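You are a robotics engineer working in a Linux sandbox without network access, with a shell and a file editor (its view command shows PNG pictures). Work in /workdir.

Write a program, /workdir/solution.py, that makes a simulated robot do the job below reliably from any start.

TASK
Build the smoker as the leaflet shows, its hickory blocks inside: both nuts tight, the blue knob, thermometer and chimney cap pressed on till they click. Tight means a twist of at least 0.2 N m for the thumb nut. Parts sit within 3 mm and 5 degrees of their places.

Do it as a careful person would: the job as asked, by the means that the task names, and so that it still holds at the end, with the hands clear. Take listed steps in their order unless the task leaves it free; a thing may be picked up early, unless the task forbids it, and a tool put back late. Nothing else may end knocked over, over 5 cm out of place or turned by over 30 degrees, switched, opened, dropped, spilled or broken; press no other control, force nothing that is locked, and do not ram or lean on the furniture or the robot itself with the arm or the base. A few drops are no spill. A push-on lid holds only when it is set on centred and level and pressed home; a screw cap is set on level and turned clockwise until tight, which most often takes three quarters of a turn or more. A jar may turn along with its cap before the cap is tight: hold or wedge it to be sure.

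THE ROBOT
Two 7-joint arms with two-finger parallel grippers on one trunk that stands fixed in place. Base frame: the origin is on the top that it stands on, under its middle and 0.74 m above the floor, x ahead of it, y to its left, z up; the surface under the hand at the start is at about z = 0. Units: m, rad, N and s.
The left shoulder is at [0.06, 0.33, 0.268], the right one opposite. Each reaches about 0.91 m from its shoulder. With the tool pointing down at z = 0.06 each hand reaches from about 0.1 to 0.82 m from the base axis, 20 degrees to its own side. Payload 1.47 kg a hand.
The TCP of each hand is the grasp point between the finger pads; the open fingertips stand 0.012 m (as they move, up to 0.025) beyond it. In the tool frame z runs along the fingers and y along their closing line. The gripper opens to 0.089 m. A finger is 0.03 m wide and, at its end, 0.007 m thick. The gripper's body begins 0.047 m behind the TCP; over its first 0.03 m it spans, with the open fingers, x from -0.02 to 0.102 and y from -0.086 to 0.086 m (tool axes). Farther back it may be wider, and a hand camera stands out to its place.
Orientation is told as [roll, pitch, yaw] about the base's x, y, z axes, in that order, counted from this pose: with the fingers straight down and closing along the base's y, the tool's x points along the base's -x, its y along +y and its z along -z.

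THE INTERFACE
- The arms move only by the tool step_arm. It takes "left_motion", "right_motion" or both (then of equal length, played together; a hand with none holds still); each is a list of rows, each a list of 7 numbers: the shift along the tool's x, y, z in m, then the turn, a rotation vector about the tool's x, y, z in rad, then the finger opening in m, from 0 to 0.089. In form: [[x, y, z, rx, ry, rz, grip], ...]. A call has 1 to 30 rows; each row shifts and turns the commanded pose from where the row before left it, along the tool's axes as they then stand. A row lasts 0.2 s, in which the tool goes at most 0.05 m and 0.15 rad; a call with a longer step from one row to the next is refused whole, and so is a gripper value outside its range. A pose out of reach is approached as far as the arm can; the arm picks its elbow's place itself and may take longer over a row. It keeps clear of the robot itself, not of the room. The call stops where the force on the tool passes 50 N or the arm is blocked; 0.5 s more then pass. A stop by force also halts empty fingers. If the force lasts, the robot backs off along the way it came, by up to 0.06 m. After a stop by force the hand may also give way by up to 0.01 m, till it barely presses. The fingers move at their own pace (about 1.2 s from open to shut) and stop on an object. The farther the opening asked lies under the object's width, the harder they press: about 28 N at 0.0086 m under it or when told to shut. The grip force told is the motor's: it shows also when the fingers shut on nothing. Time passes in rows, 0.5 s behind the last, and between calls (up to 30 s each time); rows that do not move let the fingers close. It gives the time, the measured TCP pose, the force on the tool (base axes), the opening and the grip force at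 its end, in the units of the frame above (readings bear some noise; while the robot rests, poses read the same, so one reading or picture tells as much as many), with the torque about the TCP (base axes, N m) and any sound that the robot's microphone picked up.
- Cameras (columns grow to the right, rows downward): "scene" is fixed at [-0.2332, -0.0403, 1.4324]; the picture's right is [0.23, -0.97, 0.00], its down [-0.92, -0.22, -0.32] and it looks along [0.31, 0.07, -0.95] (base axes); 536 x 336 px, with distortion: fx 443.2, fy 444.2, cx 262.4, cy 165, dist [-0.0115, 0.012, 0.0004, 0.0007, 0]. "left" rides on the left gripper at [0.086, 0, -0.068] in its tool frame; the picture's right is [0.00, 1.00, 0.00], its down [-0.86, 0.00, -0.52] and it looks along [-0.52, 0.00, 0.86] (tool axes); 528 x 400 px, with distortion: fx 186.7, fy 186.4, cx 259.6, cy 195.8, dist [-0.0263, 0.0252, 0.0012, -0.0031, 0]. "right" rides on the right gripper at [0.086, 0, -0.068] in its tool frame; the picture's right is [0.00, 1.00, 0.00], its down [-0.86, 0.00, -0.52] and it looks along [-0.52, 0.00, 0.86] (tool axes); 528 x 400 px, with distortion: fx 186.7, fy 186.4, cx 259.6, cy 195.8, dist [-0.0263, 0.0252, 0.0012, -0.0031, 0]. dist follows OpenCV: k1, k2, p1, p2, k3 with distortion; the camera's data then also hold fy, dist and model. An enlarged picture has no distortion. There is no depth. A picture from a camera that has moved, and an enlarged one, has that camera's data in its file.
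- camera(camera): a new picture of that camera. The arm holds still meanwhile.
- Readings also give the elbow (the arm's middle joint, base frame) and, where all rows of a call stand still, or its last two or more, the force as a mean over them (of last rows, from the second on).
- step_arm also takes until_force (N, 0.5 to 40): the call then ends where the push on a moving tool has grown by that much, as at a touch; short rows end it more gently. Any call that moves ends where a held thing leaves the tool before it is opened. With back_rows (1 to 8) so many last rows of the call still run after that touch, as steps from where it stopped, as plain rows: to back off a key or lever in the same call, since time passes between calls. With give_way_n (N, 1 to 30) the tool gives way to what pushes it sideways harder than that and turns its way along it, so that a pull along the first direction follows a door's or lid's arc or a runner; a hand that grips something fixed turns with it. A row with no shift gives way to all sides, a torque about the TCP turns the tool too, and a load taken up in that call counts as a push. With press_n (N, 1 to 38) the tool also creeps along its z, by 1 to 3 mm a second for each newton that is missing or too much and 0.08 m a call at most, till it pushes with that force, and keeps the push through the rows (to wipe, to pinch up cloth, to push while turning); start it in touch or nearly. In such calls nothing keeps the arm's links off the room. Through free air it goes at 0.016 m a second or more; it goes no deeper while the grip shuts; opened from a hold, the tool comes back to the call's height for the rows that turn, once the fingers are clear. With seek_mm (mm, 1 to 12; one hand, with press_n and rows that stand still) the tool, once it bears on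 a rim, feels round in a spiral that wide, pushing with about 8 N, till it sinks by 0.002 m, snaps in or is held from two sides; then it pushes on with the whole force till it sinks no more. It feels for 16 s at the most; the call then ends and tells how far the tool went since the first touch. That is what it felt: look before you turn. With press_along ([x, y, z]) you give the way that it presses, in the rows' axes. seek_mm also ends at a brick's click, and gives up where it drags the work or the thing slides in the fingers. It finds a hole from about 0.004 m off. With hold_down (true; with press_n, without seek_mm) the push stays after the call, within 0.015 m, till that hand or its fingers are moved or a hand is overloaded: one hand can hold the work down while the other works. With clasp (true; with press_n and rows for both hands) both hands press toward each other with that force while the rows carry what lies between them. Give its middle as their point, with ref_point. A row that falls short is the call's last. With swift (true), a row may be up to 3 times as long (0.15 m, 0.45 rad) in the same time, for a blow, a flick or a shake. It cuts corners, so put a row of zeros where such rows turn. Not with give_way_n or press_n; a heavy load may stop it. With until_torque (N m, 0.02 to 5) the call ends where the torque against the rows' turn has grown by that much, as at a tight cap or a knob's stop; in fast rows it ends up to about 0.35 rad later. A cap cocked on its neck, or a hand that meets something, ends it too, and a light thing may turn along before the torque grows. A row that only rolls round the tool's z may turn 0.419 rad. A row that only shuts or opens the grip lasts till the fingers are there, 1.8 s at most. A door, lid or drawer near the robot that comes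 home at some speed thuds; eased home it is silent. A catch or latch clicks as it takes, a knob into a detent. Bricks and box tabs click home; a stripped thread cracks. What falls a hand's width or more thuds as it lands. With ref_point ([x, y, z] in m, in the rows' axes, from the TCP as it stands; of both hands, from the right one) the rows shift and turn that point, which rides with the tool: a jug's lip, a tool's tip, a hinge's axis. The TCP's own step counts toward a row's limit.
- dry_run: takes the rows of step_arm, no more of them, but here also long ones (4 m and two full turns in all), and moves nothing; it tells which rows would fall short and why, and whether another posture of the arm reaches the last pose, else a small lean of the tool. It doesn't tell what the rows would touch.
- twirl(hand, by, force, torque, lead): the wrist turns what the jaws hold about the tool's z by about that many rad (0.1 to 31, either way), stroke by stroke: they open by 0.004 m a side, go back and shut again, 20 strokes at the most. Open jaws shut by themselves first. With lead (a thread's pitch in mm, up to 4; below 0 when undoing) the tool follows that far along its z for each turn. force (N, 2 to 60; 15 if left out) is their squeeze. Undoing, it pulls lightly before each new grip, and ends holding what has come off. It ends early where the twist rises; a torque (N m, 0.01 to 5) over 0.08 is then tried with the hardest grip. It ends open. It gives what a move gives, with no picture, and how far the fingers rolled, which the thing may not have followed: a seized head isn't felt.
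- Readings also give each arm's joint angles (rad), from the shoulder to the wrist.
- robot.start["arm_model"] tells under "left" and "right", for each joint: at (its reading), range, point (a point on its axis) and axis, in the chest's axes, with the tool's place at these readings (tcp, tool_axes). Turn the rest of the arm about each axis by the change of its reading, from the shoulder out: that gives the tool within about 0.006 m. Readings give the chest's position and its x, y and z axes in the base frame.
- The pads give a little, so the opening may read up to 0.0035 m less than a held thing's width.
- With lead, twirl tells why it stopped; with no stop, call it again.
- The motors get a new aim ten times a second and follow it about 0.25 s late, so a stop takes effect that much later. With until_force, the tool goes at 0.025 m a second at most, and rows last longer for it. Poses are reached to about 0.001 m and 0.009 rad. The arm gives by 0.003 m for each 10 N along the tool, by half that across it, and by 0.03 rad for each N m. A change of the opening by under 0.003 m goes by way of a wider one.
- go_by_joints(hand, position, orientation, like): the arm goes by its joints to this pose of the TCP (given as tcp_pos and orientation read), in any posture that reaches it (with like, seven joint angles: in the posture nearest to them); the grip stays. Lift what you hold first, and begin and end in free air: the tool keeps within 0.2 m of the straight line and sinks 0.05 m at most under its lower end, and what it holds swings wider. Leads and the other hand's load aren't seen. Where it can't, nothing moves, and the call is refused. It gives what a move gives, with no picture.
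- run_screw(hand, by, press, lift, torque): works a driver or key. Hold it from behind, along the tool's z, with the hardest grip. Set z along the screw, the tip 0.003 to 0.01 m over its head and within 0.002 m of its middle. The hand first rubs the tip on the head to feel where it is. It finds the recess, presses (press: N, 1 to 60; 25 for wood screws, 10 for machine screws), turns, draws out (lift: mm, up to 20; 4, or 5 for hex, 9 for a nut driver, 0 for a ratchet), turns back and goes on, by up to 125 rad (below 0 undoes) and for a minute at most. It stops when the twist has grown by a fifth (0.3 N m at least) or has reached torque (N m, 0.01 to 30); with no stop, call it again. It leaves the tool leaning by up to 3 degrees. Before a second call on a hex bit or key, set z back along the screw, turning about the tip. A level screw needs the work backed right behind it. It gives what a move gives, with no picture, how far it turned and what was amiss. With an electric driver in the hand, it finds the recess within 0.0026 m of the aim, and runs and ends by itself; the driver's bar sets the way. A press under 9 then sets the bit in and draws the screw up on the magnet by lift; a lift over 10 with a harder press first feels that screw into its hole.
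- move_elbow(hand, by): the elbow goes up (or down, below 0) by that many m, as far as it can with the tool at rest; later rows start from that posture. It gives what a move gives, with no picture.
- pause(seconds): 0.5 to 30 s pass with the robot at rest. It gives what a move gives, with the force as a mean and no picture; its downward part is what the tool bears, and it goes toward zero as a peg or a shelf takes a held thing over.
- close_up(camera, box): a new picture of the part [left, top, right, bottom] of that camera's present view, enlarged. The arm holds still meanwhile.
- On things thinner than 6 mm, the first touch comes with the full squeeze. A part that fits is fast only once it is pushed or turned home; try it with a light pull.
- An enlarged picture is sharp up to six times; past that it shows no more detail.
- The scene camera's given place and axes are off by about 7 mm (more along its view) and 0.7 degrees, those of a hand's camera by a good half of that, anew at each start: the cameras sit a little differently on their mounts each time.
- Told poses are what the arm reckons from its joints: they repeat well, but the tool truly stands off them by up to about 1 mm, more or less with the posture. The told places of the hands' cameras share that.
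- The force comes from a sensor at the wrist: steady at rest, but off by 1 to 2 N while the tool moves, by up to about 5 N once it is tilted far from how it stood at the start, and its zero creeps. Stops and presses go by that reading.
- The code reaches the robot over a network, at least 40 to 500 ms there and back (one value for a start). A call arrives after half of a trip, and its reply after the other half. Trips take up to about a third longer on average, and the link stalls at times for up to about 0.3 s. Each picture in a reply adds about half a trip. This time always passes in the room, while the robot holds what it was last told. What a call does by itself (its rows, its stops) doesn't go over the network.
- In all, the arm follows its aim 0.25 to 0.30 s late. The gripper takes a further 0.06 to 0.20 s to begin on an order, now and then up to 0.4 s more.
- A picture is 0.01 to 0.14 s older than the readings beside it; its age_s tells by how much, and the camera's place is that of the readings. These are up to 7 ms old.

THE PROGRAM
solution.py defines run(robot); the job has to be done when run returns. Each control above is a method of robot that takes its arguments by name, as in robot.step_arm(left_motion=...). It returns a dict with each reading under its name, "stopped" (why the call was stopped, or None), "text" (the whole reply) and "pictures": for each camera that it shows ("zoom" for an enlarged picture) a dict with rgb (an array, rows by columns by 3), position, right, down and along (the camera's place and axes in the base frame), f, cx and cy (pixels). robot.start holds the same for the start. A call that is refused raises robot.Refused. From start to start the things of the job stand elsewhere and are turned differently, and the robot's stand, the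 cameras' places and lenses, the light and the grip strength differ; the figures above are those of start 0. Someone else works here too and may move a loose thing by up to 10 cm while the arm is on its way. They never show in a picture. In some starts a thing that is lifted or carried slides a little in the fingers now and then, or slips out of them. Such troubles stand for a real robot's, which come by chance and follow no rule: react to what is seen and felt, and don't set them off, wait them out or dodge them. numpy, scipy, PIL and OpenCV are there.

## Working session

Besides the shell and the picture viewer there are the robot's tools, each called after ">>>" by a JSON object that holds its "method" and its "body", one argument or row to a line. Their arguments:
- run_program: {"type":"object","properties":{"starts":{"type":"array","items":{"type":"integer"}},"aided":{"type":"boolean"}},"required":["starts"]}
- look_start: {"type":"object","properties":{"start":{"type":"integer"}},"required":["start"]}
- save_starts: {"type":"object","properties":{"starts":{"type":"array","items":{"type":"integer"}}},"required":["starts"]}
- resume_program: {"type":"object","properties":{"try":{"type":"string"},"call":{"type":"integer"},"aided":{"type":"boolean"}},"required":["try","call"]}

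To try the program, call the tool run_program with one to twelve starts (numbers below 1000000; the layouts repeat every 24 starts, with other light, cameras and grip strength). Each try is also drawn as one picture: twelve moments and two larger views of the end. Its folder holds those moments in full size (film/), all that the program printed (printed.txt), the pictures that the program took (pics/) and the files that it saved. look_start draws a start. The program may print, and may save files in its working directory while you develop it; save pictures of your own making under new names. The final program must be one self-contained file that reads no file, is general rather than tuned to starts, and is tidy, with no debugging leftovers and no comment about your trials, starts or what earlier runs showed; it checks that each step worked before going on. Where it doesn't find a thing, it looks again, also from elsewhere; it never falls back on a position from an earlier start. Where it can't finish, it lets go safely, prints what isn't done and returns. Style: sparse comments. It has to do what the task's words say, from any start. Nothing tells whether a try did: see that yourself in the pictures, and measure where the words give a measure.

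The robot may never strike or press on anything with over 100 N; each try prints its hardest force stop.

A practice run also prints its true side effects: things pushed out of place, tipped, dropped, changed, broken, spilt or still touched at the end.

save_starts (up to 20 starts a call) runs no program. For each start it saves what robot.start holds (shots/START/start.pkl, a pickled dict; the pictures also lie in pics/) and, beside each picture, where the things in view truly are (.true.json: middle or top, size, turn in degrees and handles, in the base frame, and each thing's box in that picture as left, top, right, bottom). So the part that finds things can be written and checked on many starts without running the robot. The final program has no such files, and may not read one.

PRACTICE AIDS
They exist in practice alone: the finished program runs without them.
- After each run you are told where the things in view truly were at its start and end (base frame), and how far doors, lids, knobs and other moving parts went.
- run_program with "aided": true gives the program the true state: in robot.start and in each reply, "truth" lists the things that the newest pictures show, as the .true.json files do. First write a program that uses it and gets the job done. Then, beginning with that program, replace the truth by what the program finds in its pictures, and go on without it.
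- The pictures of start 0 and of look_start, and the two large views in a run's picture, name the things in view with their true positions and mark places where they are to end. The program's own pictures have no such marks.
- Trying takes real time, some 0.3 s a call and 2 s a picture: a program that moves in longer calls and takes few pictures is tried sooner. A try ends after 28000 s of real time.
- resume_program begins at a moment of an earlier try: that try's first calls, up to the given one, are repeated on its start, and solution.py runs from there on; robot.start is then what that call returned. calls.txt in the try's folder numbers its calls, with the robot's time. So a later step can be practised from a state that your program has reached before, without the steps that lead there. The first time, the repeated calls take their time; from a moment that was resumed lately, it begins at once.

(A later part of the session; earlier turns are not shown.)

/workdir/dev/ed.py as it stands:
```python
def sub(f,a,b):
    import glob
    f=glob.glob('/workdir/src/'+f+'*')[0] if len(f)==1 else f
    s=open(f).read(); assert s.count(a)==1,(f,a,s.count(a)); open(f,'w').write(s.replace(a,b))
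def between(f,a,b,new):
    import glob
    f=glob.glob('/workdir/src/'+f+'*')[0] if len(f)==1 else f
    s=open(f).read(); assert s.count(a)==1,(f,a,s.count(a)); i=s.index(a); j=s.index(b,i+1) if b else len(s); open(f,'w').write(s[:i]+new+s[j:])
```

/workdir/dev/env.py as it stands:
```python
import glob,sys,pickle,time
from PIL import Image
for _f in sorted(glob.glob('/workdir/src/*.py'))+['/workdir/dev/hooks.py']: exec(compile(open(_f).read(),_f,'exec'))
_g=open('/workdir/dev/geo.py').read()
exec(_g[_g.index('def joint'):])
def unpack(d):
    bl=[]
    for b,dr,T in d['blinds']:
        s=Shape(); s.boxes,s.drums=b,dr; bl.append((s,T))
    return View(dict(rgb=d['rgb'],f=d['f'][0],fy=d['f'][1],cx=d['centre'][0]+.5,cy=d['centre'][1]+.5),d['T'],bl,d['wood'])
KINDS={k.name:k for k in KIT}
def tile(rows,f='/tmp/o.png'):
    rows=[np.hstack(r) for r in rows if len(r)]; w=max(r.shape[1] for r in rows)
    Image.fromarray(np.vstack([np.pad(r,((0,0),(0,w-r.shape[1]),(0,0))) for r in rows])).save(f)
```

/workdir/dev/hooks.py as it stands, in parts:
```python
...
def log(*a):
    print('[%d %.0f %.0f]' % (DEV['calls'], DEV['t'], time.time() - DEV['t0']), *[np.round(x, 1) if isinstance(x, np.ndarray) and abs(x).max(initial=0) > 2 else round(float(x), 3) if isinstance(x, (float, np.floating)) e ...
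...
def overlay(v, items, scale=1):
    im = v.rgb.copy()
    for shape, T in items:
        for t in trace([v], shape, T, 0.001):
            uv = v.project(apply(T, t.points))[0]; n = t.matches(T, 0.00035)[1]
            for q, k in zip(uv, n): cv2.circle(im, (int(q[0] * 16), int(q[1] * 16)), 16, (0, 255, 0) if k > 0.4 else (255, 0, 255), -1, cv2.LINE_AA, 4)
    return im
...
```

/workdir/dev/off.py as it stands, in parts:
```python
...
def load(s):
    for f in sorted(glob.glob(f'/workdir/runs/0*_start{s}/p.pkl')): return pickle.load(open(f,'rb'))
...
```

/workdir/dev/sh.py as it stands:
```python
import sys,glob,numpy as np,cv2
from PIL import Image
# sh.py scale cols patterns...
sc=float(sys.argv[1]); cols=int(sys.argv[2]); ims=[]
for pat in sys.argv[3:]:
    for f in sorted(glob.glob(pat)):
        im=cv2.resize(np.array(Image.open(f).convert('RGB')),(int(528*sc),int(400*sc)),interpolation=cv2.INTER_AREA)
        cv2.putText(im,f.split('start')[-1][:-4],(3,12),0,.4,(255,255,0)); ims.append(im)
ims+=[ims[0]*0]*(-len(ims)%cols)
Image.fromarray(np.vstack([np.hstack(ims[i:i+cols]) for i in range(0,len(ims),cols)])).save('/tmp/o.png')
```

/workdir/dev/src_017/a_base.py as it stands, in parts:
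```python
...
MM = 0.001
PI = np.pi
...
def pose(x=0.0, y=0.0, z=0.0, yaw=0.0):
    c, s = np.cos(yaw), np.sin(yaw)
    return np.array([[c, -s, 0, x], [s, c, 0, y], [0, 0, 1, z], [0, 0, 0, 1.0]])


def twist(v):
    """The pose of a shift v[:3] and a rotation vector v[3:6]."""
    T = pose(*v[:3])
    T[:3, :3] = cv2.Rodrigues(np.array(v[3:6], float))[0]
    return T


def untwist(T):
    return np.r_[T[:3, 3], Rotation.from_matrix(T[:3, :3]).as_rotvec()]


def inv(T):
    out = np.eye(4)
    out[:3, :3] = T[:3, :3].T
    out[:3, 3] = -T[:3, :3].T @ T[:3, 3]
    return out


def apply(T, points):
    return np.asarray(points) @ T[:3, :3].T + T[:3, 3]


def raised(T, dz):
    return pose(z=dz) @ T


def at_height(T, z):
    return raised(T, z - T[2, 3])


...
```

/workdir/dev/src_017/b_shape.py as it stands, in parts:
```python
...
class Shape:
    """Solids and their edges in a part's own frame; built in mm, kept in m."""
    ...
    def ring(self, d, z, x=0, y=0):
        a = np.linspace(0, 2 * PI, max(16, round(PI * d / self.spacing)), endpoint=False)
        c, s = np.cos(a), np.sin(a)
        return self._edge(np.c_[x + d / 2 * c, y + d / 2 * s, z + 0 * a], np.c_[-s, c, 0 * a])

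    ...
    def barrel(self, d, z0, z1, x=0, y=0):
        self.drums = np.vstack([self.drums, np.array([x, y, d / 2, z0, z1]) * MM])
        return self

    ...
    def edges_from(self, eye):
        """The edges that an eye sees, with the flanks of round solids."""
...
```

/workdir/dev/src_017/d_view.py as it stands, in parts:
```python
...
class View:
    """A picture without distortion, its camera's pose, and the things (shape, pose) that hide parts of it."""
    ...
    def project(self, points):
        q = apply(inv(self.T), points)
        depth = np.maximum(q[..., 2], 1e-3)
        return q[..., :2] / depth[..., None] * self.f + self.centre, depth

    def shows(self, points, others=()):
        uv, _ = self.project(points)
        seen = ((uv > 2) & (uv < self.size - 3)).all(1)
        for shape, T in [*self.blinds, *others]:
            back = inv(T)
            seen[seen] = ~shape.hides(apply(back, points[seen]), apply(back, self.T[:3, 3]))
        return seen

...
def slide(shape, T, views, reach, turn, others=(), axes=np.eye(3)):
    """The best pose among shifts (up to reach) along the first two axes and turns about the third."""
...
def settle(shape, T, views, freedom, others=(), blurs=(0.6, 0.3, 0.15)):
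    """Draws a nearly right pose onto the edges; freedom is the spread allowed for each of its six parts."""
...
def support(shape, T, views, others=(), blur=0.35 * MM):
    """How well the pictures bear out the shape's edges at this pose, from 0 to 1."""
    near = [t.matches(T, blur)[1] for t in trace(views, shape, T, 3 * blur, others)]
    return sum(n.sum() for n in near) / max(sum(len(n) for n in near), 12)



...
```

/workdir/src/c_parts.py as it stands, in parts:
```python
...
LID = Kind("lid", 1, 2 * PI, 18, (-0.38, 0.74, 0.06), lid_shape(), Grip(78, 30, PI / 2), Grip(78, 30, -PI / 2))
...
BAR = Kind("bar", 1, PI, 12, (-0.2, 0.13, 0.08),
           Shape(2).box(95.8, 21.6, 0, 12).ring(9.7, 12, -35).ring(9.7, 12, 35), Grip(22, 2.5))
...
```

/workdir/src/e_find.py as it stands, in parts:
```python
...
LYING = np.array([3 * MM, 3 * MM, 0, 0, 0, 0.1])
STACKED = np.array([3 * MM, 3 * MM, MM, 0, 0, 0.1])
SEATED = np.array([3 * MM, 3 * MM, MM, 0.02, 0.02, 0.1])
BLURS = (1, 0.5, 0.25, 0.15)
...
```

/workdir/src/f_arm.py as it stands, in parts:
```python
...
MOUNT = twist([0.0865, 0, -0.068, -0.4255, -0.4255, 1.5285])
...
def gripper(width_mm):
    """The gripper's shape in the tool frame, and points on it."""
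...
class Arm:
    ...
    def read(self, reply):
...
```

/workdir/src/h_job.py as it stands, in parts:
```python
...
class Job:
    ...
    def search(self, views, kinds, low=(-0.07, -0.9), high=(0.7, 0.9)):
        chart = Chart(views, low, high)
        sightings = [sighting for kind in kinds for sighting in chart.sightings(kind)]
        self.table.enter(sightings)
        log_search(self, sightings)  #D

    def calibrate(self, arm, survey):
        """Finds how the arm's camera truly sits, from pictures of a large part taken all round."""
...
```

View /tmp/o.png

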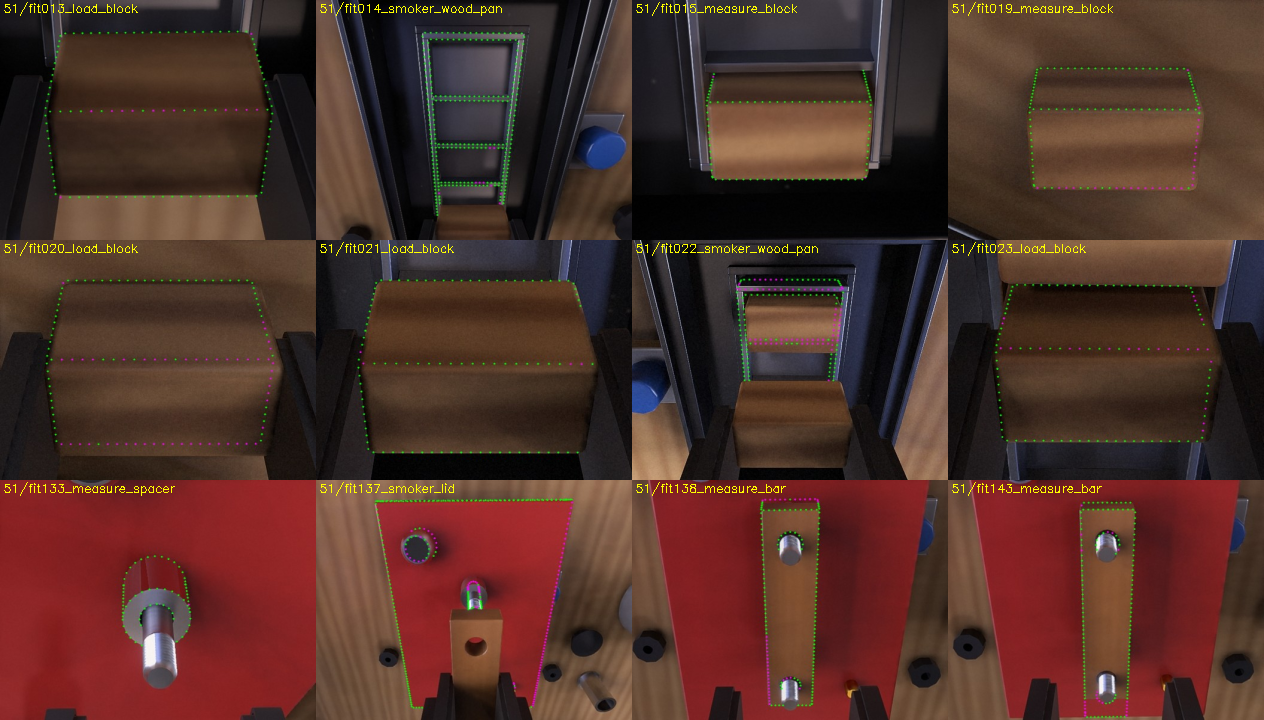

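```bash
cd /workdir && ls runs/018_start51/pics | head -8; ls runs/018_start51/pics | wc -l; python3 dev/sh.py 1.4 2 'runs/018_start51/fit004*.jpg' 'runs/018_start51/fit009*.jpg' 'runs/018_start51/fit138*.jpg' 'runs/018_start48/fit009*.jpg'
```

```text
000_left.json
000_left.png
000_right.json
000_right.png
000_scene.json
000_scene.png
002_zoom.json
002_zoom.png
412
```

View /tmp/o.png

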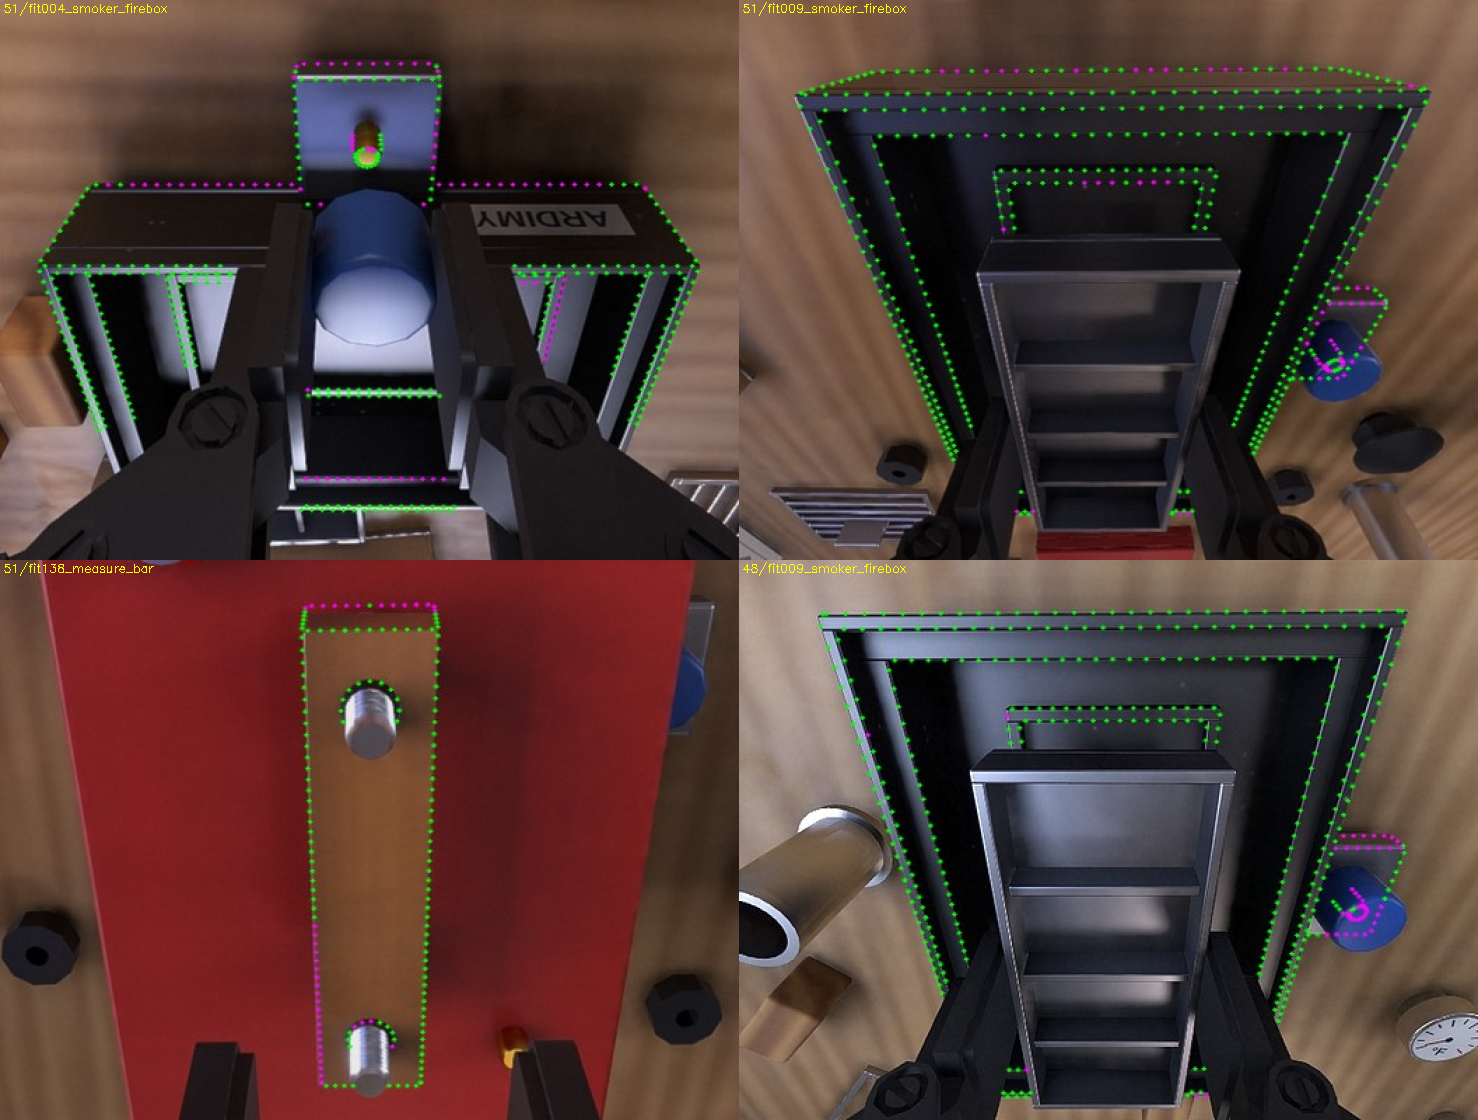

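```bash
cd /workdir && cat runs/018_start51/pics/002_zoom.json; echo; cat runs/018_start51/pics/000_left.json; python3 - <<'EOF' 2>&1 | sed 's/np.float64//g'
exec(open('/workdir/dev/env.py').read())
d=pickle.load(open(glob.glob('runs/018_start51/fit138*.pkl')[0],'rb')); v=[unpack(d['views'][0])]
s=BAR.shape; ims=[]
for dz in (-6,-3,0,3,6):
    T=slide(s,raised(d['T0'],dz*MM),v,8*MM,0.05); T=settle(s,T,v,STACKED,blurs=BLURS)
    print(dz,untwist(inv(d['T0'])@T)/MM,support(s,T,v)); 
    if dz in(-3,0): ims.append(overlay(v[0],[(s,T)]))
v[0].blinds=v[0].blinds[:1]
L=d['T0']@pose(z=-.038)
for L in (L,L@pose(yaw=PI)):
    T=settle(LID.shape,L,v,SEATED,blurs=(2,)+BLURS); print(untwist(inv(L)@T)/MM,support(LID.shape,T,v)); ims.append(overlay(v[0],[(LID.shape,T)]))
tile([ims[:2],ims[2:]])
EOF
```

```text
{"position": [0.5013, -0.0812, 0.3803], "right": [0.0002, -1.0, -0.0035], "down": [-0.9593, -0.0011, 0.2825], "along": [-0.2825, 0.0033, -0.9593], "f": 322.4, "cx": 261.2, "cy": 339.4, "age_s": 0.032}
{"position": [0.3953, 0.396, 0.3496], "right": [-0.0, 1.0, -0.0002], "down": [0.8561, 0.0001, 0.5167], "along": [0.5167, -0.0001, -0.8561], "f": 186.7, "cx": 259.6, "cy": 195.8, "fy": 186.4, "dist": [-0.0263, 0.0252, 0.0012, -0.0031, 0], "model": "radial", "age_s": 0.017}-6 [  1.92   0.01  -2.42  -0.     0.   -19.23] 0.47832392225314146
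-3 [-0.22  0.02  5.97 -0.   -0.   -3.26] 0.6833817680302655
0 [-0.69 -0.1   7.83  0.   -0.    0.41] 0.7439579102561098
3 [-0.67 -0.09  7.72  0.   -0.    0.43] 0.7457499041907395
6 [-0.72 -0.09  7.91  0.   -0.    0.49] 0.7439580877820257
[-3.33  0.36  3.5  11.93  2.63 -0.14] 0.5307837666182597
[  3.31  -0.37   3.52 -11.63  -1.87   0.47] 0.5790304691274459
```

View /tmp/o.png

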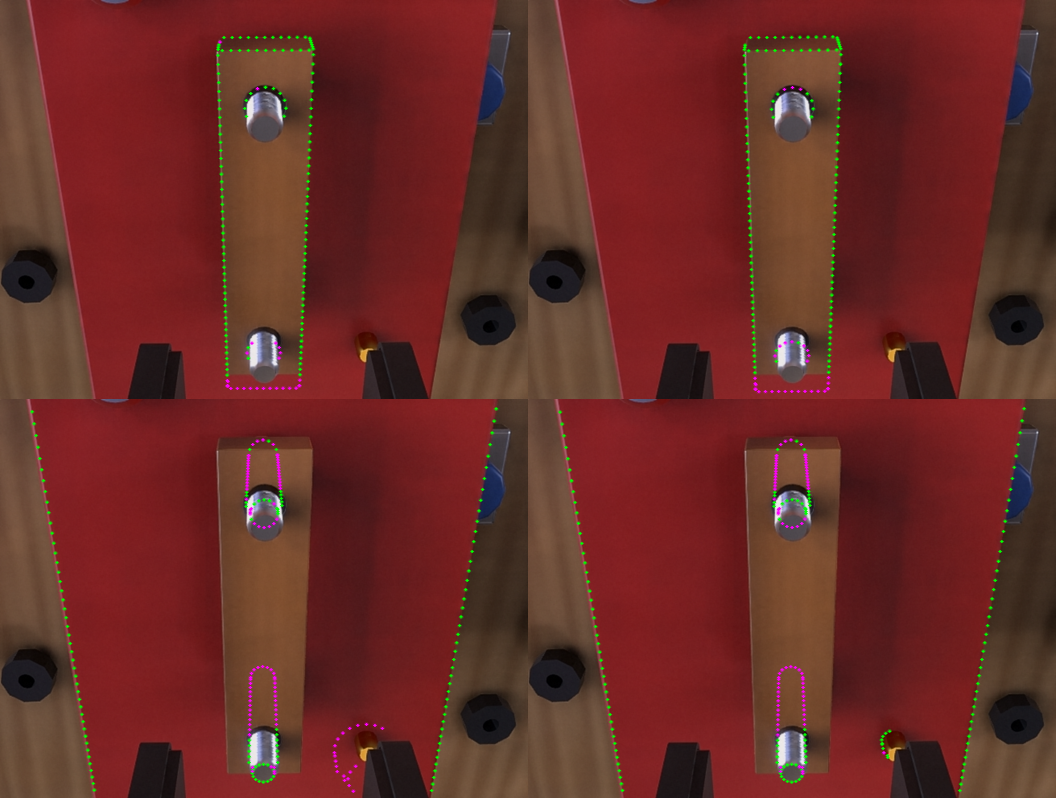

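```bash
cd /workdir && dev/lg 018_start51 6 11 130 | grep -v gripped; dev/lg 018_start51 13 14 130 | sed -n 12,24p
```

```text
 STEP 6
 PLAN body [0.417, -0.331] right lean -10 w 0.003 direct 0.022 0.688
 fit097_measure_body [-1.4 -3.5 0. -0. 0. -4.7] sup 0.487 col 0.33
 fit098_load_body [ -0.6 0.1 0. -0. -0. -12.6] sup 0.472 0.579 [-1.1 1.3 1.5 0.4 7.3 3. ] y -57.198
 SLID [-0.1 3.9 1. 61.6 -5.8 6.3]
 fit099_load_body [-0.2 4. 0.9 61.8 -4.8 5.9] sup 0.442 0.764 [-0.7 5.1 2.5 62.1 2. 21.6] y -53.176
 fit100_smoker_firebox [-1.4 0.6 -0.1 0. -0. 2.6] sup 0.624 0.735 0.547
 touch 5 [ 0.6 0.6 0.2 -2.4 1. 0.7] [ 1. -0.7 -1.8] [': F']
 fit101_measure_body [-1. 1.5 0.5 8.9 4.8 4.1] sup 0.823 col 0.122
 STEP 7
 PLAN drip pan [0.462, -0.07] left lean 0 w 0.004 direct 0.063 12.36
 fit102_measure_drip_pan [ 1.4 0.1 0. 0. -0. -3.5] sup 0.636 col 0.01
 fit103_load_drip_pan [-0.3 -0.1 0. -0. 0. 7.6] sup 0.582 0.716 [-0.4 -0. 1.4 0. 3.5 3.6] y 0.158
 fit104_load_drip_pan [-0.13 0.55 0. 0. 0. 0.24] sup 0.625 0.709 [-0.3 0.1 1.7 -0. 1.9 -4.3] y 0.703
 fit105_smoker_body [ 0.5 -2. -1.3 0. -0. 6.9] sup 0.634 0.634 0.521
 touch 5 [-0.3 -0.2 -4.1 -2. 0. -3.9] [ 0.1 -0.1 0.9] [': F']
 fit106_measure_drip_pan [ 0.6 -0.6 -1.7 9.2 -16.4 -12.1] sup 0.753 col 0.029
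 STEP 8
 PLAN grate [0.425, 0.159] left lean 0 w 0.004 direct 0.039 4.544
 fit107_measure_grate [-0.1 1.2 0. 0. -0. 2.9] sup 0.619 col 0.027
 fit108_load_grate [-0.2 -0.9 0. 0. -0. 2.1] sup 0.725 0.779 [-0.2 -1.1 0.7 2.9 -0. 2.9] y 0.201
 fit109_load_grate [-0.16 -0.06 0. 0. 0. 1.38] sup 0.617 0.765 [-0. -0.5 1.5 3.2 -0. 3.1] y 0.359
 fit110_smoker_body [ 0.4 1.4 -3. -0. -0. -1.3] sup 0.683 0.72 0.459
 touch 5 [-0.5 0.1 -0.7 -2. -2. -0.8] [-0.1 0.5 2. ] [': F']
 fit111_measure_grate [ -0.5 -1.1 0.1 -26.4 3. -1.1] sup 0.748 col 0.006
 STEP 9
 PLAN grate [0.378, 0.287] left lean 0 w 0.004 direct 0.009 8.607
 fit112_measure_grate [ 0.22 1.2 0. 0. -0. 0.91] sup 0.625 col 0.016
 fit113_load_grate [-0.4 -0.5 0. 0. -0. 3.6] sup 0.754 0.777 [-0.4 -0.5 0.4 8.6 -0. 4. ] y 0.172
 fit114_load_grate [ 0.2 -0.1 0. -0. -0. -2.1] sup 0.683 0.746 [-0.1 -0.3 1.2 8.1 0. 1.3] y -0.011
 fit115_smoker_body [-0.4 -0.21 0.08 -0. -0. 1.13] sup 0.682 0.735 0.466
 touch 5 [-0.49 -0.42 -0.35 -1. -1. -1.8 ] [0.6 0.5 1.8] [': F']
 fit116_measure_grate [-0.7 -0.2 0.2 12.3 -1. 1.1] sup 0.767 col 0.055
 STEP 10
 PLAN lid [0.233, 0.278] left lean -10 w 0.078 direct 1.513 2.439
 fit117_measure_lid [ 0.54 0.48 0. -0. -0. -1.18] sup 0.528 col 0.032
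 fit118_load_lid [-0.25 -0.32 0. -0. 0. -1.81] sup 0.468 0.776 [-0.2 0. 1.2 -2.8 -0. -1.5] y 0.187
 fit119_load_lid [-0.1 -0. 0. -0. 0. 2.3] sup 0.444 0.749 [-0. 0.3 1.2 -4.1 0. 1.1] y 0.091
 fit120_smoker_body [ 0.1 -0.2 0.1 -0. -0. -2.5] sup 0.633 0.706 0.491
 touch 5 [ 0.4 -0.5 -1.2 1. 0. -2.5] [ 0.6 0.3 -1.1] [': F']
 fit121_measure_lid [ 0.9 -1.4 -0.3 3.2 3.1 -3.9] sup 0.658 col 0.031
 STEP 11
 fit139_load_bar [ 0.9 0.2 0. -0. -0. 8.4] sup 0.648 0.713 [ 1. 0.2 -1.4 -0. -29.1 6.5] y 0.167
 fit140_load_bar [-1.5 -0. 0. 0. -0. -6. ] sup 0.616 0.741 [ 0.4 -0. -1.7 0. -31.3 -3.3] y 0.128
 fit141_smoker_lid [-1.3 0.1 1.5 -0. -0. 2.7] sup 0.533 0.554 0.473
 touch 5 [-0.9 -0.1 32.6 0.5 6.7 -3. ] [0.2 0.5 1.5] [': F']
 fit142_load_bar [-0.04 0. 0. 0. -0. 1. ] sup 0.627 0.732 [ 1.7 -0. -1.6 0. -29.7 2.8] y 0.129
 seek [-3.6 0.4 2.4 2.6 23.6 -8. ] [0.3 0.6 1.8] ['the left tool went since the first touch: [-0.0003, -0.0022, -0.0295]', ': it s
 touch 5 [-0.2 0. 2.4 -0. 0. -0. ] [0.1 0.5 1.6] [': F']
 fit143_measure_bar [ 0.3 0.2 7.6 -6.8 -15.6 -15.9] sup 0.731 col 0.146
 NOT SEATED
 gripped 0.0 [-1. 0.8 4.1]
 TROUBLE the fingers missed the bar [] [247. -25.8 178.7]
 search | rest | missing ['bar']
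 search | rest | missing ['bar']
```

```bash
cd /workdir && grep -h "measure_bar" runs/018_start*/log.txt | sed 's/  */ /g'; python3 - <<'EOF' 2>&1 | sed 's/np.float64//g'
exec(open('/workdir/dev/env.py').read())
ims=[]
for f in ['runs/018_start51/fit138*.pkl','runs/018_start51/fit143*.pkl','runs/018_start48/fit077*.pkl','runs/018_start51/fit139*.pkl']:
    d=pickle.load(open(glob.glob(f)[0],'rb')); v=[unpack(d['views'][0])]
    print(v[0].f,v[0].centre,v[0].size,untwist(inv(d['T0'])@v[0].T)/MM)
    ims.append(overlay(v[0],[(BAR.shape,d['T0'])]))
tile([ims[:2],ims[2:]])
EOF
```

```text
[318 575 810] fit073_measure_bar [ 1.2 0.6 0. -0. -0. -7.3] sup 0.809 col 0.02
[332 599 848] fit077_measure_bar [-1.4 0.2 2.4 -7.1 17.5 -2.2] sup 0.858 col 0.007
[301 529 743] fit068_measure_bar [-0.8 0.3 0. 0. -0. -5.5] sup 0.786 col 0.018
[315 552 777] fit072_measure_bar [-0.4 -0.4 2.7 -3.3 11.8 -4. ] sup 0.861 col 0.078
[586 979 1581] fit134_measure_bar [ 3.2 -0. -0. -0. -0. 5.3] sup 0.835 col 0.103
[601 1000 1614] fit138_measure_bar [-2.3 0.3 5.1 17.1 79.7 6.6] sup 0.673 col 0.498
[618 1024 1666] fit143_measure_bar [ 0.3 0.2 7.6 -6.8 -15.6 -15.9] sup 0.731 col 0.146
[327 488 741] fit071_measure_bar [-0.5 -0. 0. 0. -0. 2.2] sup 0.797 col 0.598
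[343 514 778] fit075_measure_bar [-0.7 -0.5 1.1 5.9 -0.8 4.5] sup 0.843 col 0.183
[683.4 683.4] [249.6 250.5] [528 399] [ -90.94   -2.97  170.95 1928.33 1912.02  523.06]
[671.3 671.3] [248.  238.6] [528 399] [ -94.68   -2.48  172.86 1947.28 1913.38  504.69]
[717. 717.] [258.7 255. ] [528 399] [ -91.62   -1.48  174.46 1911.02 1920.41  532.66]
[491.7 491.7] [242.3 119.2] [528 399] [ -91.1    -3.17   98.39 1922.06 1909.23  524.54]
```

View /tmp/o.png

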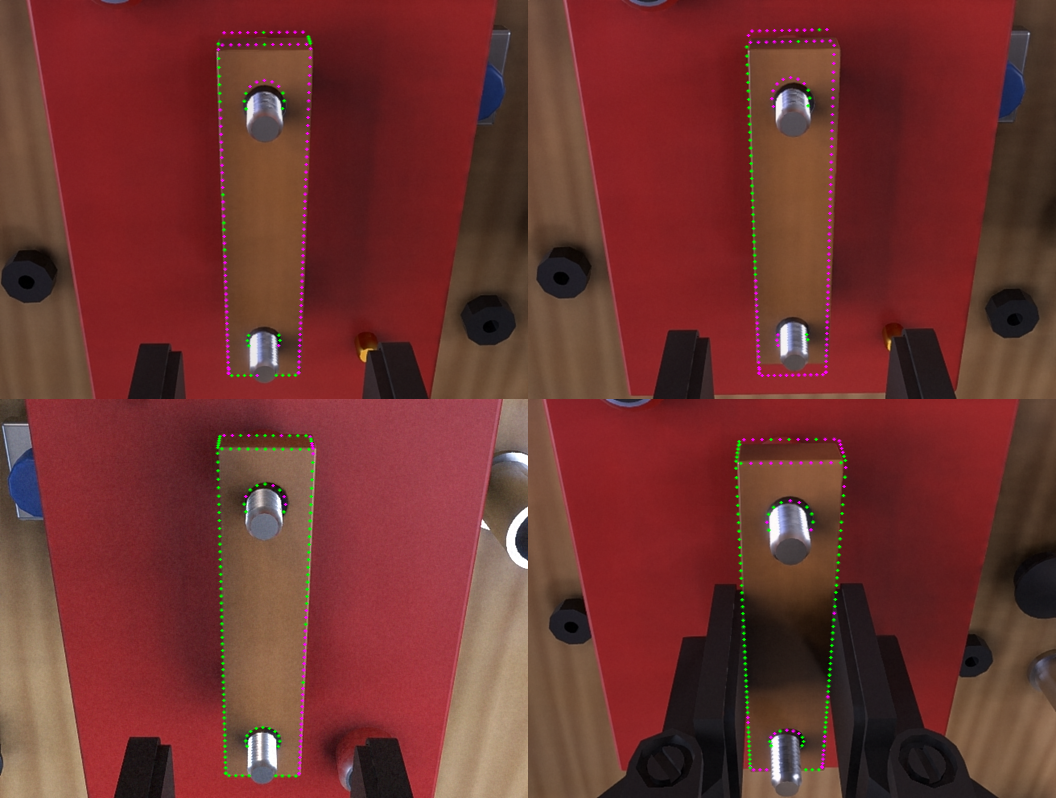

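```bash
cd /workdir && cat > dev/calbed.py <<'EOF'
exec(open('/workdir/dev/env.py').read())
def load(run):
    st=pickle.load(open(f'/workdir/runs/{run}/state00.pkl','rb'))
    L=[l for l in open(f'/workdir/runs/{run}/log.txt') if 'calibration' in l]
    calls=[l.split()[0] for l in open(f'/workdir/runs/{run}/calls.txt') if 'close_up' in l]
    fs=sorted(glob.glob(f'/workdir/runs/{run}/pics/*_zoom.json'))
    out={0:([],[]),1:([],[])}
    sv=[unpack(d) for d in pickle.load(open(f'/workdir/runs/{run}/survey.pkl','rb'))]
    ends={l.split()[4]:int(l[1:].split()[0]) for l in L}
    names={l.split()[4]:' '.join(l.split('[')[1].split()[5:]) for l in L}
    for f in fs:
        n=int(f.split('/')[-1][:3])
        if n>st['calls']: break
        p={k:(np.array(v) if isinstance(v,list) else v) for k,v in json.load(open(f)).items()}; p['rgb']=np.array(Image.open(f[:-4]+'png').convert('RGB'))
        T=twist([*p['position'],*Rotation.from_matrix(np.c_[p['right'],p['down'],p['along']]).as_rotvec()])
        v=View(p,T,[(gripper(89)[0],T@inv(MOUNT))]+sv[0].blinds[1:])
        m=[s for s in sv if s.rgb.shape==v.rgb.shape and (s.rgb==v.rgb).all()]
        if m:
            k=int(np.argmin([abs(a['shift']@T@a['correction']-m[0].T).max() for a in st['arms']])); out[k][0].append(v)
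        else: out[0 if n<=ends['right'] else 1][1].append(v)
    things={n:T for n,T in st['smoker']+st['loose']}
    return [(out[k][0],out[k][1][-4:],names[s],st['arms'][k]) for k,s in enumerate(('right','left'))],things,st
if __name__=='__main__':
  for run in sorted(glob.glob('/workdir/runs/018*')):
    run=run.split('/')[-1]; arms,things,st=load(run)
    for survey,views,name,a in arms:
        shape=KINDS[name].shape; T0=things[name]; pts=apply(T0,shape.points)
        for dz in (-7,0,7):
            vs=[copy(v) for v in views]; dist=[copy(v) for v in survey if v.shows(pts).mean()>.8]
            pre=inv(MOUNT)@pose(z=dz*MM)@MOUNT
            for v in vs+dist: v.T=v.T@pre
            t=time.time(); c,T=calibrate(shape,T0,vs+dist)
            print(run[-2:],name,dz,(untwist(pre@c)/MM).round(1),np.array([support(shape,T,[v]) for v in vs]),len(dist),round(time.time()-t,1))
EOF
python3 dev/calbed.py
```

```text
48 firebox -7 [  1.    6.5 -12.   19.   -7.   -7. ] [] 1 0.2
48 firebox 0 [  1.1   6.  -12.4  19.2  -7.5  -7.2] [] 1 0.2
48 firebox 7 [  6.3  -5.7   6.2  -8.6 -36.9  -5.9] [] 1 0.2
48 firebox -7 [  1.2  -6.7 -11.5 -25.2  -9.6  21.3] [0.52 0.54 0.53 0.5 ] 1 1.0
48 firebox 0 [ 17.9  -6.4  -9.  -25.7 -66.1  24.7] [0.4  0.42 0.38 0.35] 1 1.0
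48 firebox 7 [  31.    -8.4   -1.2  -30.4 -138.2  109.3] [0.32 0.28 0.48 0.29] 1 1.0
49 body -7 [-0.3 -0.5 -0.4 -7.2  0.2  9.7] [0.87] 3 0.4
49 body 0 [-0.3 -0.5 -0.4 -7.1  0.1  9.7] [0.87] 3 0.4
49 body 7 [-0.3 -0.5 -0.4 -7.1  0.1  9.7] [0.87] 3 0.5
49 wood pan -7 [-10.6  -4.3   1.4 -28.7  25.   11.5] [0.47 0.   0.61] 4 0.6
49 wood pan 0 [-10.6  -4.4   1.3 -28.8  25.   11.5] [0.47 0.   0.61] 4 0.6
49 wood pan 7 [-10.6  -4.3   1.4 -28.8  25.   11.5] [0.47 0.   0.61] 4 0.6
51 firebox -7 [-4.6 -2.5  6.3  4.7  5.7  3.8] [0.6] 3 0.7
51 firebox 0 [-3.2 -4.1  7.   0.3  2.3  1.7] [0.62] 3 0.8
51 firebox 7 [-3.  -3.   7.2  3.8  0.9  1.6] [0.64] 3 0.7
51 firebox -7 [-10.6  26.9   9.5  15.4 -14.8  -1.9] [0.47 0.74 0.58 0.57] 2 1.0
51 firebox 0 [-11.9  28.4  10.3  16.5 -15.2  -2.2] [0.46 0.75 0.59 0.56] 2 1.0
51 firebox 7 [ -0.1  25.6   9.2  10.5 -15.3  -0.3] [0.48 0.76 0.6  0.55] 2 1.0
52 firebox -7 [ -1.2  24.1   5.1  50.5 -12.3  20.5] [0.75 0.   0.   0.  ] 1 0.4
52 firebox 0 [-6.   9.8  5.1 11.5  4.3  9.2] [0.78 0.25 0.   0.  ] 1 0.4
52 firebox 7 [-2.7 11.8  8.5 16.9  0.3  1.1] [0.76 0.06 0.   0.  ] 1 0.4
52 firebox -7 [  4.2  -3.2  -3.9  -7.5 -12.8   8.4] [0.4  0.42 0.43 0.46] 2 1.3
52 firebox 0 [ 1.3 -6.3  0.7 -9.7 -4.1 11.8] [0.6  0.66 0.61 0.67] 2 1.2
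52 firebox 7 [ 1.3 -6.3  0.7 -9.7 -4.2 11.8] [0.6  0.66 0.61 0.67] 2 1.3
53 firebox -7 [ 0.5  1.5 -5.4  1.7  4.5  1.7] [0.71] 1 0.4
53 firebox 0 [ 0.4  1.4 -5.4  1.4  4.7  1.8] [0.71] 1 0.4
53 firebox 7 [ 1.1  3.4 -4.7  7.5  2.2  0.7] [0.71] 1 0.4
53 firebox -7 [  0.9   3.3  -4.4  11.    7.4 -21.6] [0.54 0.56 0.64] 1 0.8
53 firebox 0 [  0.9   3.3  -4.4  11.    7.6 -21.2] [0.55 0.56 0.64] 1 0.8
53 firebox 7 [ -1.1   2.6   2.3  12.8  25.4 -79.6] [0.38 0.35 0.34] 1 0.8
54 wood pan -7 [-0.   0.9 -2.3 16.7 13.1  8. ] [0.77 0.63] 0 0.2
54 wood pan 0 [ 0.   0.9 -2.2 16.7 12.8  7.9] [0.77 0.63] 0 0.2
54 wood pan 7 [ 0.3  0.5 -2.1 15.5 11.9  7.2] [0.77 0.63] 0 0.2
54 wood pan -7 [  8.2  -8.3  -3.3 -18.2 -25.2   1.5] [0.27 0.63 0.64] 4 0.7
54 wood pan 0 [  8.2  -8.3  -3.3 -18.2 -25.2   1.5] [0.27 0.63 0.64] 4 0.7
54 wood pan 7 [  8.2  -8.3  -3.3 -18.2 -25.2   1.5] [0.26 0.63 0.64] 4 0.8
```

```bash
cd /workdir && python3 - <<'EOF'
exec(open('dev/ed.py').read())
f='dev/calbed.py'
sub(f,"        if n>st['calls']: break\n","        if not owners: break\n")
sub(f,"    for f in fs:\n","    owners=[(int(l.split()[4]=='left'),j) for j,l in enumerate(L) for _ in l.split('[')[-1].split(']')[0].split()]; last={k:j for k,j in owners}\n    for f in fs:\n")
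sub(f,"        else: out[0 if n<=ends['right'] else 1][1].append(v)\n","        else:\n            k,j=owners.pop(0)\n            if last[k]==j: out[k][1].append(v)\n")
EOF
python3 dev/calbed.py
```

```text
48 firebox -7 [ -0.2  -1.6 -11.2  -2.3  -0.4  -2.5] [0.67 0.7  0.66 0.73] 1 1.0
48 firebox 0 [ 22.4  -3.9  -6.1 -18.7 -84.   30.1] [0.38 0.34 0.31 0.25] 1 1.0
48 firebox 7 [  7.6  -5.3  -1.1  -6.6 -36.4  -4.1] [0.28 0.33 0.35 0.34] 1 1.0
48 firebox -7 [ 1.7  0.1  0.6 -2.5  7.4  1.2] [0.68 0.79 0.73 0.7 ] 1 1.0
48 firebox 0 [ 1.7  0.2  0.7 -2.4  6.9  0.9] [0.71 0.75 0.72 0.72] 1 0.9
48 firebox 7 [ 1.7  0.2  0.7 -2.2  6.6  1.1] [0.71 0.76 0.72 0.71] 1 1.0
49 body -7 [ 0.2 -0.6 -0.3 -8.  -1.7  8.3] [0.76 0.76 0.72 0.7 ] 3 0.8
49 body 0 [ 0.3 -0.6 -0.3 -7.9 -1.7  8.3] [0.76 0.76 0.72 0.7 ] 3 0.8
49 body 7 [ 0.3 -0.6 -0.3 -7.8 -1.9  8.4] [0.76 0.75 0.71 0.71] 3 0.8
49 wood pan -7 [ 1.2  5.5 -2.5 -9.8 -1.2 -4.4] [0.76 0.69 0.74 0.79] 4 0.8
49 wood pan 0 [ 1.2  5.5 -2.5 -9.8 -1.2 -4.4] [0.76 0.69 0.74 0.79] 4 0.8
49 wood pan 7 [ 1.2  5.5 -2.5 -9.8 -1.2 -4.4] [0.76 0.69 0.74 0.79] 4 0.8
51 firebox -7 [-14.5  -3.4  -4.9 -10.6  39.    6.7] [0.43 0.42 0.38 0.32] 3 1.5
51 firebox 0 [-2.3 -1.2  4.4  2.7  2.   4.9] [0.46 0.48 0.45 0.46] 3 1.5
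51 firebox 7 [-2.7 -3.1  7.9  3.2 -0.5  0.6] [0.67 0.62 0.62 0.63] 3 1.5
51 firebox -7 [-3.3  0.  -4.2  8.1 -6.2  5.1] [0.58 0.65 0.55 0.65] 2 1.3
51 firebox 0 [-3.3  0.  -4.2  8.1 -6.1  5. ] [0.58 0.65 0.55 0.65] 2 1.2
51 firebox 7 [-3.3  0.  -4.2  8.1 -6.2  5.1] [0.58 0.65 0.55 0.65] 2 1.3
52 firebox -7 [ 2.5 -0.7 -4.3  3.4 -2.3  2.5] [0.32 0.34 0.33 0.39] 1 1.0
52 firebox 0 [ 0.9 -4.2  1.1  0.5 -1.   2.9] [0.69 0.75 0.68 0.76] 1 0.9
52 firebox 7 [ 0.9 -4.2  1.1  0.5 -1.   2.9] [0.69 0.75 0.68 0.76] 1 0.9
52 firebox -7 [ 0.9  1.6 -0.7  3.2  0.   1.6] [0.71 0.76 0.72 0.73] 2 1.3
52 firebox 0 [ 0.9  1.6 -0.7  3.2 -0.   1.6] [0.71 0.76 0.72 0.73] 2 1.3
52 firebox 7 [ 0.9  1.6 -0.7  3.1  0.   1.7] [0.71 0.76 0.72 0.73] 2 1.3
53 firebox -7 [ 1.2  0.4 -4.8 -1.7  4.3 -3.5] [0.69 0.67 0.64 0.75] 1 1.0
53 firebox 0 [ 1.2  0.5 -4.8 -1.7  4.3 -3.5] [0.69 0.68 0.65 0.75] 1 0.9
53 firebox 7 [ -0.5  -1.5   0.9 -10.1   2.    8.2] [0.28 0.36 0.44 0.36] 1 1.0
53 firebox -7 [-3.5 -0.8 -3.6  4.2  3.3  3.4] [0.61 0.64 0.63 0.61] 1 0.9
53 firebox 0 [-3.5 -0.8 -3.6  4.2  3.3  3.5] [0.61 0.65 0.63 0.61] 1 0.9
53 firebox 7 [-3.7 -0.7 -3.6  4.4  4.3  1.9] [0.62 0.65 0.65 0.61] 1 1.0
54 wood pan -7 [-0.7 -2.9 -2.8  5.1 16.1  7.7] [0.58 0.62 0.73] 0 0.3
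54 wood pan 0 [-1.1 -2.8 -3.   5.4 17.5  8.3] [0.57 0.61 0.72] 0 0.3
54 wood pan 7 [-0.4 -3.  -2.6  4.6 14.9  7.1] [0.6  0.62 0.72] 0 0.3
54 wood pan -7 [  7.4  -7.6  -5.1 -25.8 -24.  -10.5] [0.35 0.35 0.37 0.26] 4 0.8
54 wood pan 0 [  7.4  -7.7  -5.1 -26.1 -23.9 -10.5] [0.35 0.35 0.39 0.25] 4 0.8
54 wood pan 7 [  7.4  -7.8  -5.2 -26.3 -23.9 -10.3] [0.36 0.35 0.37 0.25] 4 0.9
```

```bash
cd /workdir && python3 - <<'EOF'
import re,pickle,glob
nom={'firebox':0,'wood_pan':14,'body':40,'lid':103.5,'pipe':121.5}
for s in (48,49,52,53):
    out=[];dz=None
    for l in open(f'runs/018_start{s}/log.txt'):
        m=re.search(r'PLAN (.*) \[.*\] (\w+)',l)
        if m: cur=m[1][:5]+'/'+m[2][0]
        m=re.search(r'(fit\d+_smoker_(\w+))',l)
        if m: dz=pickle.load(open(f'runs/018_start{s}/{m[1]}.pkl','rb'))['T'][2,3]*1000-nom[m[2]]
        m=re.search(r'(touch \d+|seek) \[([^\]]*)\]',l)
        if m and dz is not None:
            v=[float(x) for x in m[2].split()]
            out.append(f'{cur} fit{dz:.1f} t{v[2]+dz:.1f}' if m[1]!='seek' else f'SEEK({v[0]},{v[1]},{v[2]+dz:.1f})')
    print(s,' | '.join(out))
EOF
grep -E "SLID|NOT SEATED|TROUBLE|REFUSED|route room" runs/018_start{48,49,52}/log.txt | cut -c1-140
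```

```text
48 knob/r fit0.6 t0.7 | wood /l fit0.1 t0.2 | block/r fit0.4 t0.1 | block/l fit-0.2 t-0.1 | block/l fit-0.3 t0.0 | block/l fit-0.5 t1.4 | body/r fit-0.1 t5.6 | body/r fit-0.6 t0.8 | drip /l fit0.4 t-0.5 | grate/r fit-0.4 t0.0 | grate/l fit0.1 t6.0 | grate/l fit-0.2 t0.1 | lid/l fit0.3 t-0.2 | space/r fit-0.3 t0.7 | space/l fit0.2 t46.4 | SEEK(2.4,1.0,0.7) | space/l fit0.2 t0.7 | bar/r fit-0.1 t0.2 | nut/l fit0.2 t13.2 | SEEK(0.6,-0.4,6.2) | nut/l fit0.2 t6.1
49 knob/r fit-0.2 t0.2 | wood /l fit0.2 t0.3 | block/l fit0.6 t-0.2 | block/r fit-0.6 t-0.1 | block/r fit-0.5 t-0.1 | block/r fit-0.0 t-0.1 | body/r fit-1.0 t-1.6 | drip /r fit-0.3 t-0.5 | grate/l fit0.3 t0.3 | grate/l fit0.4 t0.3 | lid/l fit0.4 t-0.3 | space/l fit-0.5 t46.8 | SEEK(2.2,-0.1,-0.1) | space/l fit-0.5 t-0.1 | space/l fit0.9 t46.2 | SEEK(2.1,0.1,0.5) | space/l fit0.9 t0.5 | bar/l fit0.4 t2.3 | nut/l fit0.4 t0.5 | nut/l fit0.2 t14.0 | SEEK(-1.8,-1.2,7.0) | nut/l fit0.2 t7.0
52 knob/r fit-0.4 t-0.1 | wood /r fit-0.2 t0.0 | block/l fit0.3 t0.1 | block/r fit-0.7 t0.0 | block/l fit0.4 t0.9 | block/l fit0.8 t-0.2 | body/l fit-0.1 t-1.0 | drip /r fit-0.0 t-0.3 | grate/l fit-0.2 t-0.1 | grate/l fit0.3 t0.0 | lid/l fit0.2 t-0.3 | space/l fit-0.1 t46.8 | SEEK(3.7,-0.7,32.6) | space/l fit-0.1 t32.6 | SEEK(-0.4,0.3,0.5) | space/l fit-0.1 t0.5 | space/l fit0.7 t45.5 | SEEK(2.0,-0.2,0.5) | space/l fit0.7 t0.6 | bar/r fit-0.2 t0.5 | nut/l fit0.0 t7.8
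53 knob/r fit-0.1 t0.2 | wood /l fit0.1 t0.1 | block/r fit0.3 t0.1 | block/r fit-0.5 t-0.2 | block/l fit0.1 t0.3 | block/l fit0.0 t0.1 | body/r fit-0.0 t7.5 | body/r fit0.1 t-0.4 | drip /l fit0.4 t-0.2 | grate/l fit0.4 t20.2 | grate/l fit0.3 t0.6
runs/018_start48/log.txt:[152 276 393] SLID [   0.8    0.1    0.4    0.1 -114.6   -0.2]
runs/018_start48/log.txt:[171 307 432] SLID [ 0.   1.6 -1.1 27.2 -1.1  0.1]
runs/018_start48/log.txt:[175 313 444] SLID [-1.5  0.3  0.2  4.6 24.4  0.4]
runs/018_start49/log.txt:[176 304 425] SLID [ 0.   0.8 -2.6 15.7 -0.6  2.1]
runs/018_start49/log.txt:[256 443 617] route room -1.256 24.36 2
runs/018_start49/log.txt:[264 459 634] route room -1.165 24.092 2
runs/018_start52/log.txt:[147 227 354] SLID [-0.8  0.1 -0.1  0.1 79.6  2.1]
runs/018_start52/log.txt:[174 264 408] TROUBLE the body is not where it was [] [ 370.7 -175.9  153. ]
runs/018_start52/log.txt:[196 292 446] SLID [ 0.3  1.1 -2.1 18.9 -2.5  2.2]
```

```bash
cd /workdir && python3 - <<'EOF' 2>&1 | sed 's/np.float64//g'
exec(open('/workdir/dev/env.py').read())
ims=[]
for s in (48,49,52):
    for f in sorted(glob.glob(f'runs/018_start{s}/fit*_smoker_lid.pkl')):
        d=pickle.load(open(f,'rb')); v=[unpack(d['views'][0])]
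        side,tool,w,h=[a for a in d['arms'] if a[3] is not None][0]
        if not 16<w/MM<19 and not 25<w/MM<28: continue
        T=d['T']; x=35*np.sign((inv(T)@tool)[0,3])
        Tn=settle(LID.shape,at_height(T,.1035),v,LYING,blurs=(0.5,0.25,0.15))
        peg=Shape(1).barrel(8,50,63,x).ring(6.2,65,x)
        Tp=settle(peg,Tn,v,LYING*[1,1,1,1,1,0],blurs=(0.5,0.25,0.15))
        P=[apply(inv(tool)@A,[x*MM,0,.065])[:2]/MM for A in (T,Tn,Tp)]
        print(s,f[-22:-14],round(w/MM),'dz %.1f'%(T[2,3]/MM-103.5),'fixed-free',P[1]-P[0],'peg-fixed',P[2]-P[1],support(LID.shape,Tn,v),support(peg,Tp,v))
        c=v[0].project(apply(Tn,[x*MM,0,.058]))[0]; 
        big=copy(v[0]); k=6; o=(c-[22,28]).astype(int)
        big.rgb=cv2.resize(v[0].rgb[o[1]:o[1]+56,o[0]:o[0]+44],None,fx=k,fy=k,interpolation=cv2.INTER_CUBIC)
        pts=peg.edges_from(apply(inv(Tn),v[0].T[:3,3]))[0]
        for q in (v[0].project(apply(Tn,pts))[0]-o+.5)*k-.5: cv2.circle(big.rgb,(int(q[0]),int(q[1])),1,(0,255,0),-1)
        if big.rgb.shape[:2]==(336,264): ims.append(big.rgb)
tile([ims[:5],ims[5:10]])
EOF
```

```text
48 /fit065_ 17 dz -0.3 fixed-free [ 0.11 -0.01] peg-fixed [-0.02 -0.16] 0.6292540510793343 0.8005630974403316
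48 /fit070_ 18 dz 0.2 fixed-free [ 0.02 -0.03] peg-fixed [-0.24  0.12] 0.7351383627517668 0.9119314827097956
48 /fit081_ 27 dz 0.2 fixed-free [0.03 0.01] peg-fixed [-0.43 -0.13] 0.7579675343186212 0.8540741792054769
49 /fit059_ 18 dz -0.5 fixed-free [-0.12 -0.19] peg-fixed [ 1.08 -0.45] 0.5897119390326965 0.7009872053149805
49 /fit065_ 17 dz 0.9 fixed-free [0.02 0.16] peg-fixed [-0.72  0.03] 0.5464032356445911 0.7394593438785932
49 /fit079_ 27 dz 0.2 fixed-free [ 0.04 -0.01] peg-fixed [ 0.3  -0.26] 0.6702672716748853 0.7531704842806155
52 /fit061_ 18 dz -0.1 fixed-free [-0.03 -0.03] peg-fixed [ 0.67 -0.06] 0.7539777965241801 0.7402602284758424
52 /fit068_ 17 dz 0.7 fixed-free [-0.94 -0.14] peg-fixed [0.32 0.23] 0.6191891005862191 0.9266818311176588
52 /fit079_ 27 dz 0.0 fixed-free [0.01 0.  ] peg-fixed [-0.16 -0.06] 0.7923738996099395 0.9054184056987342
```

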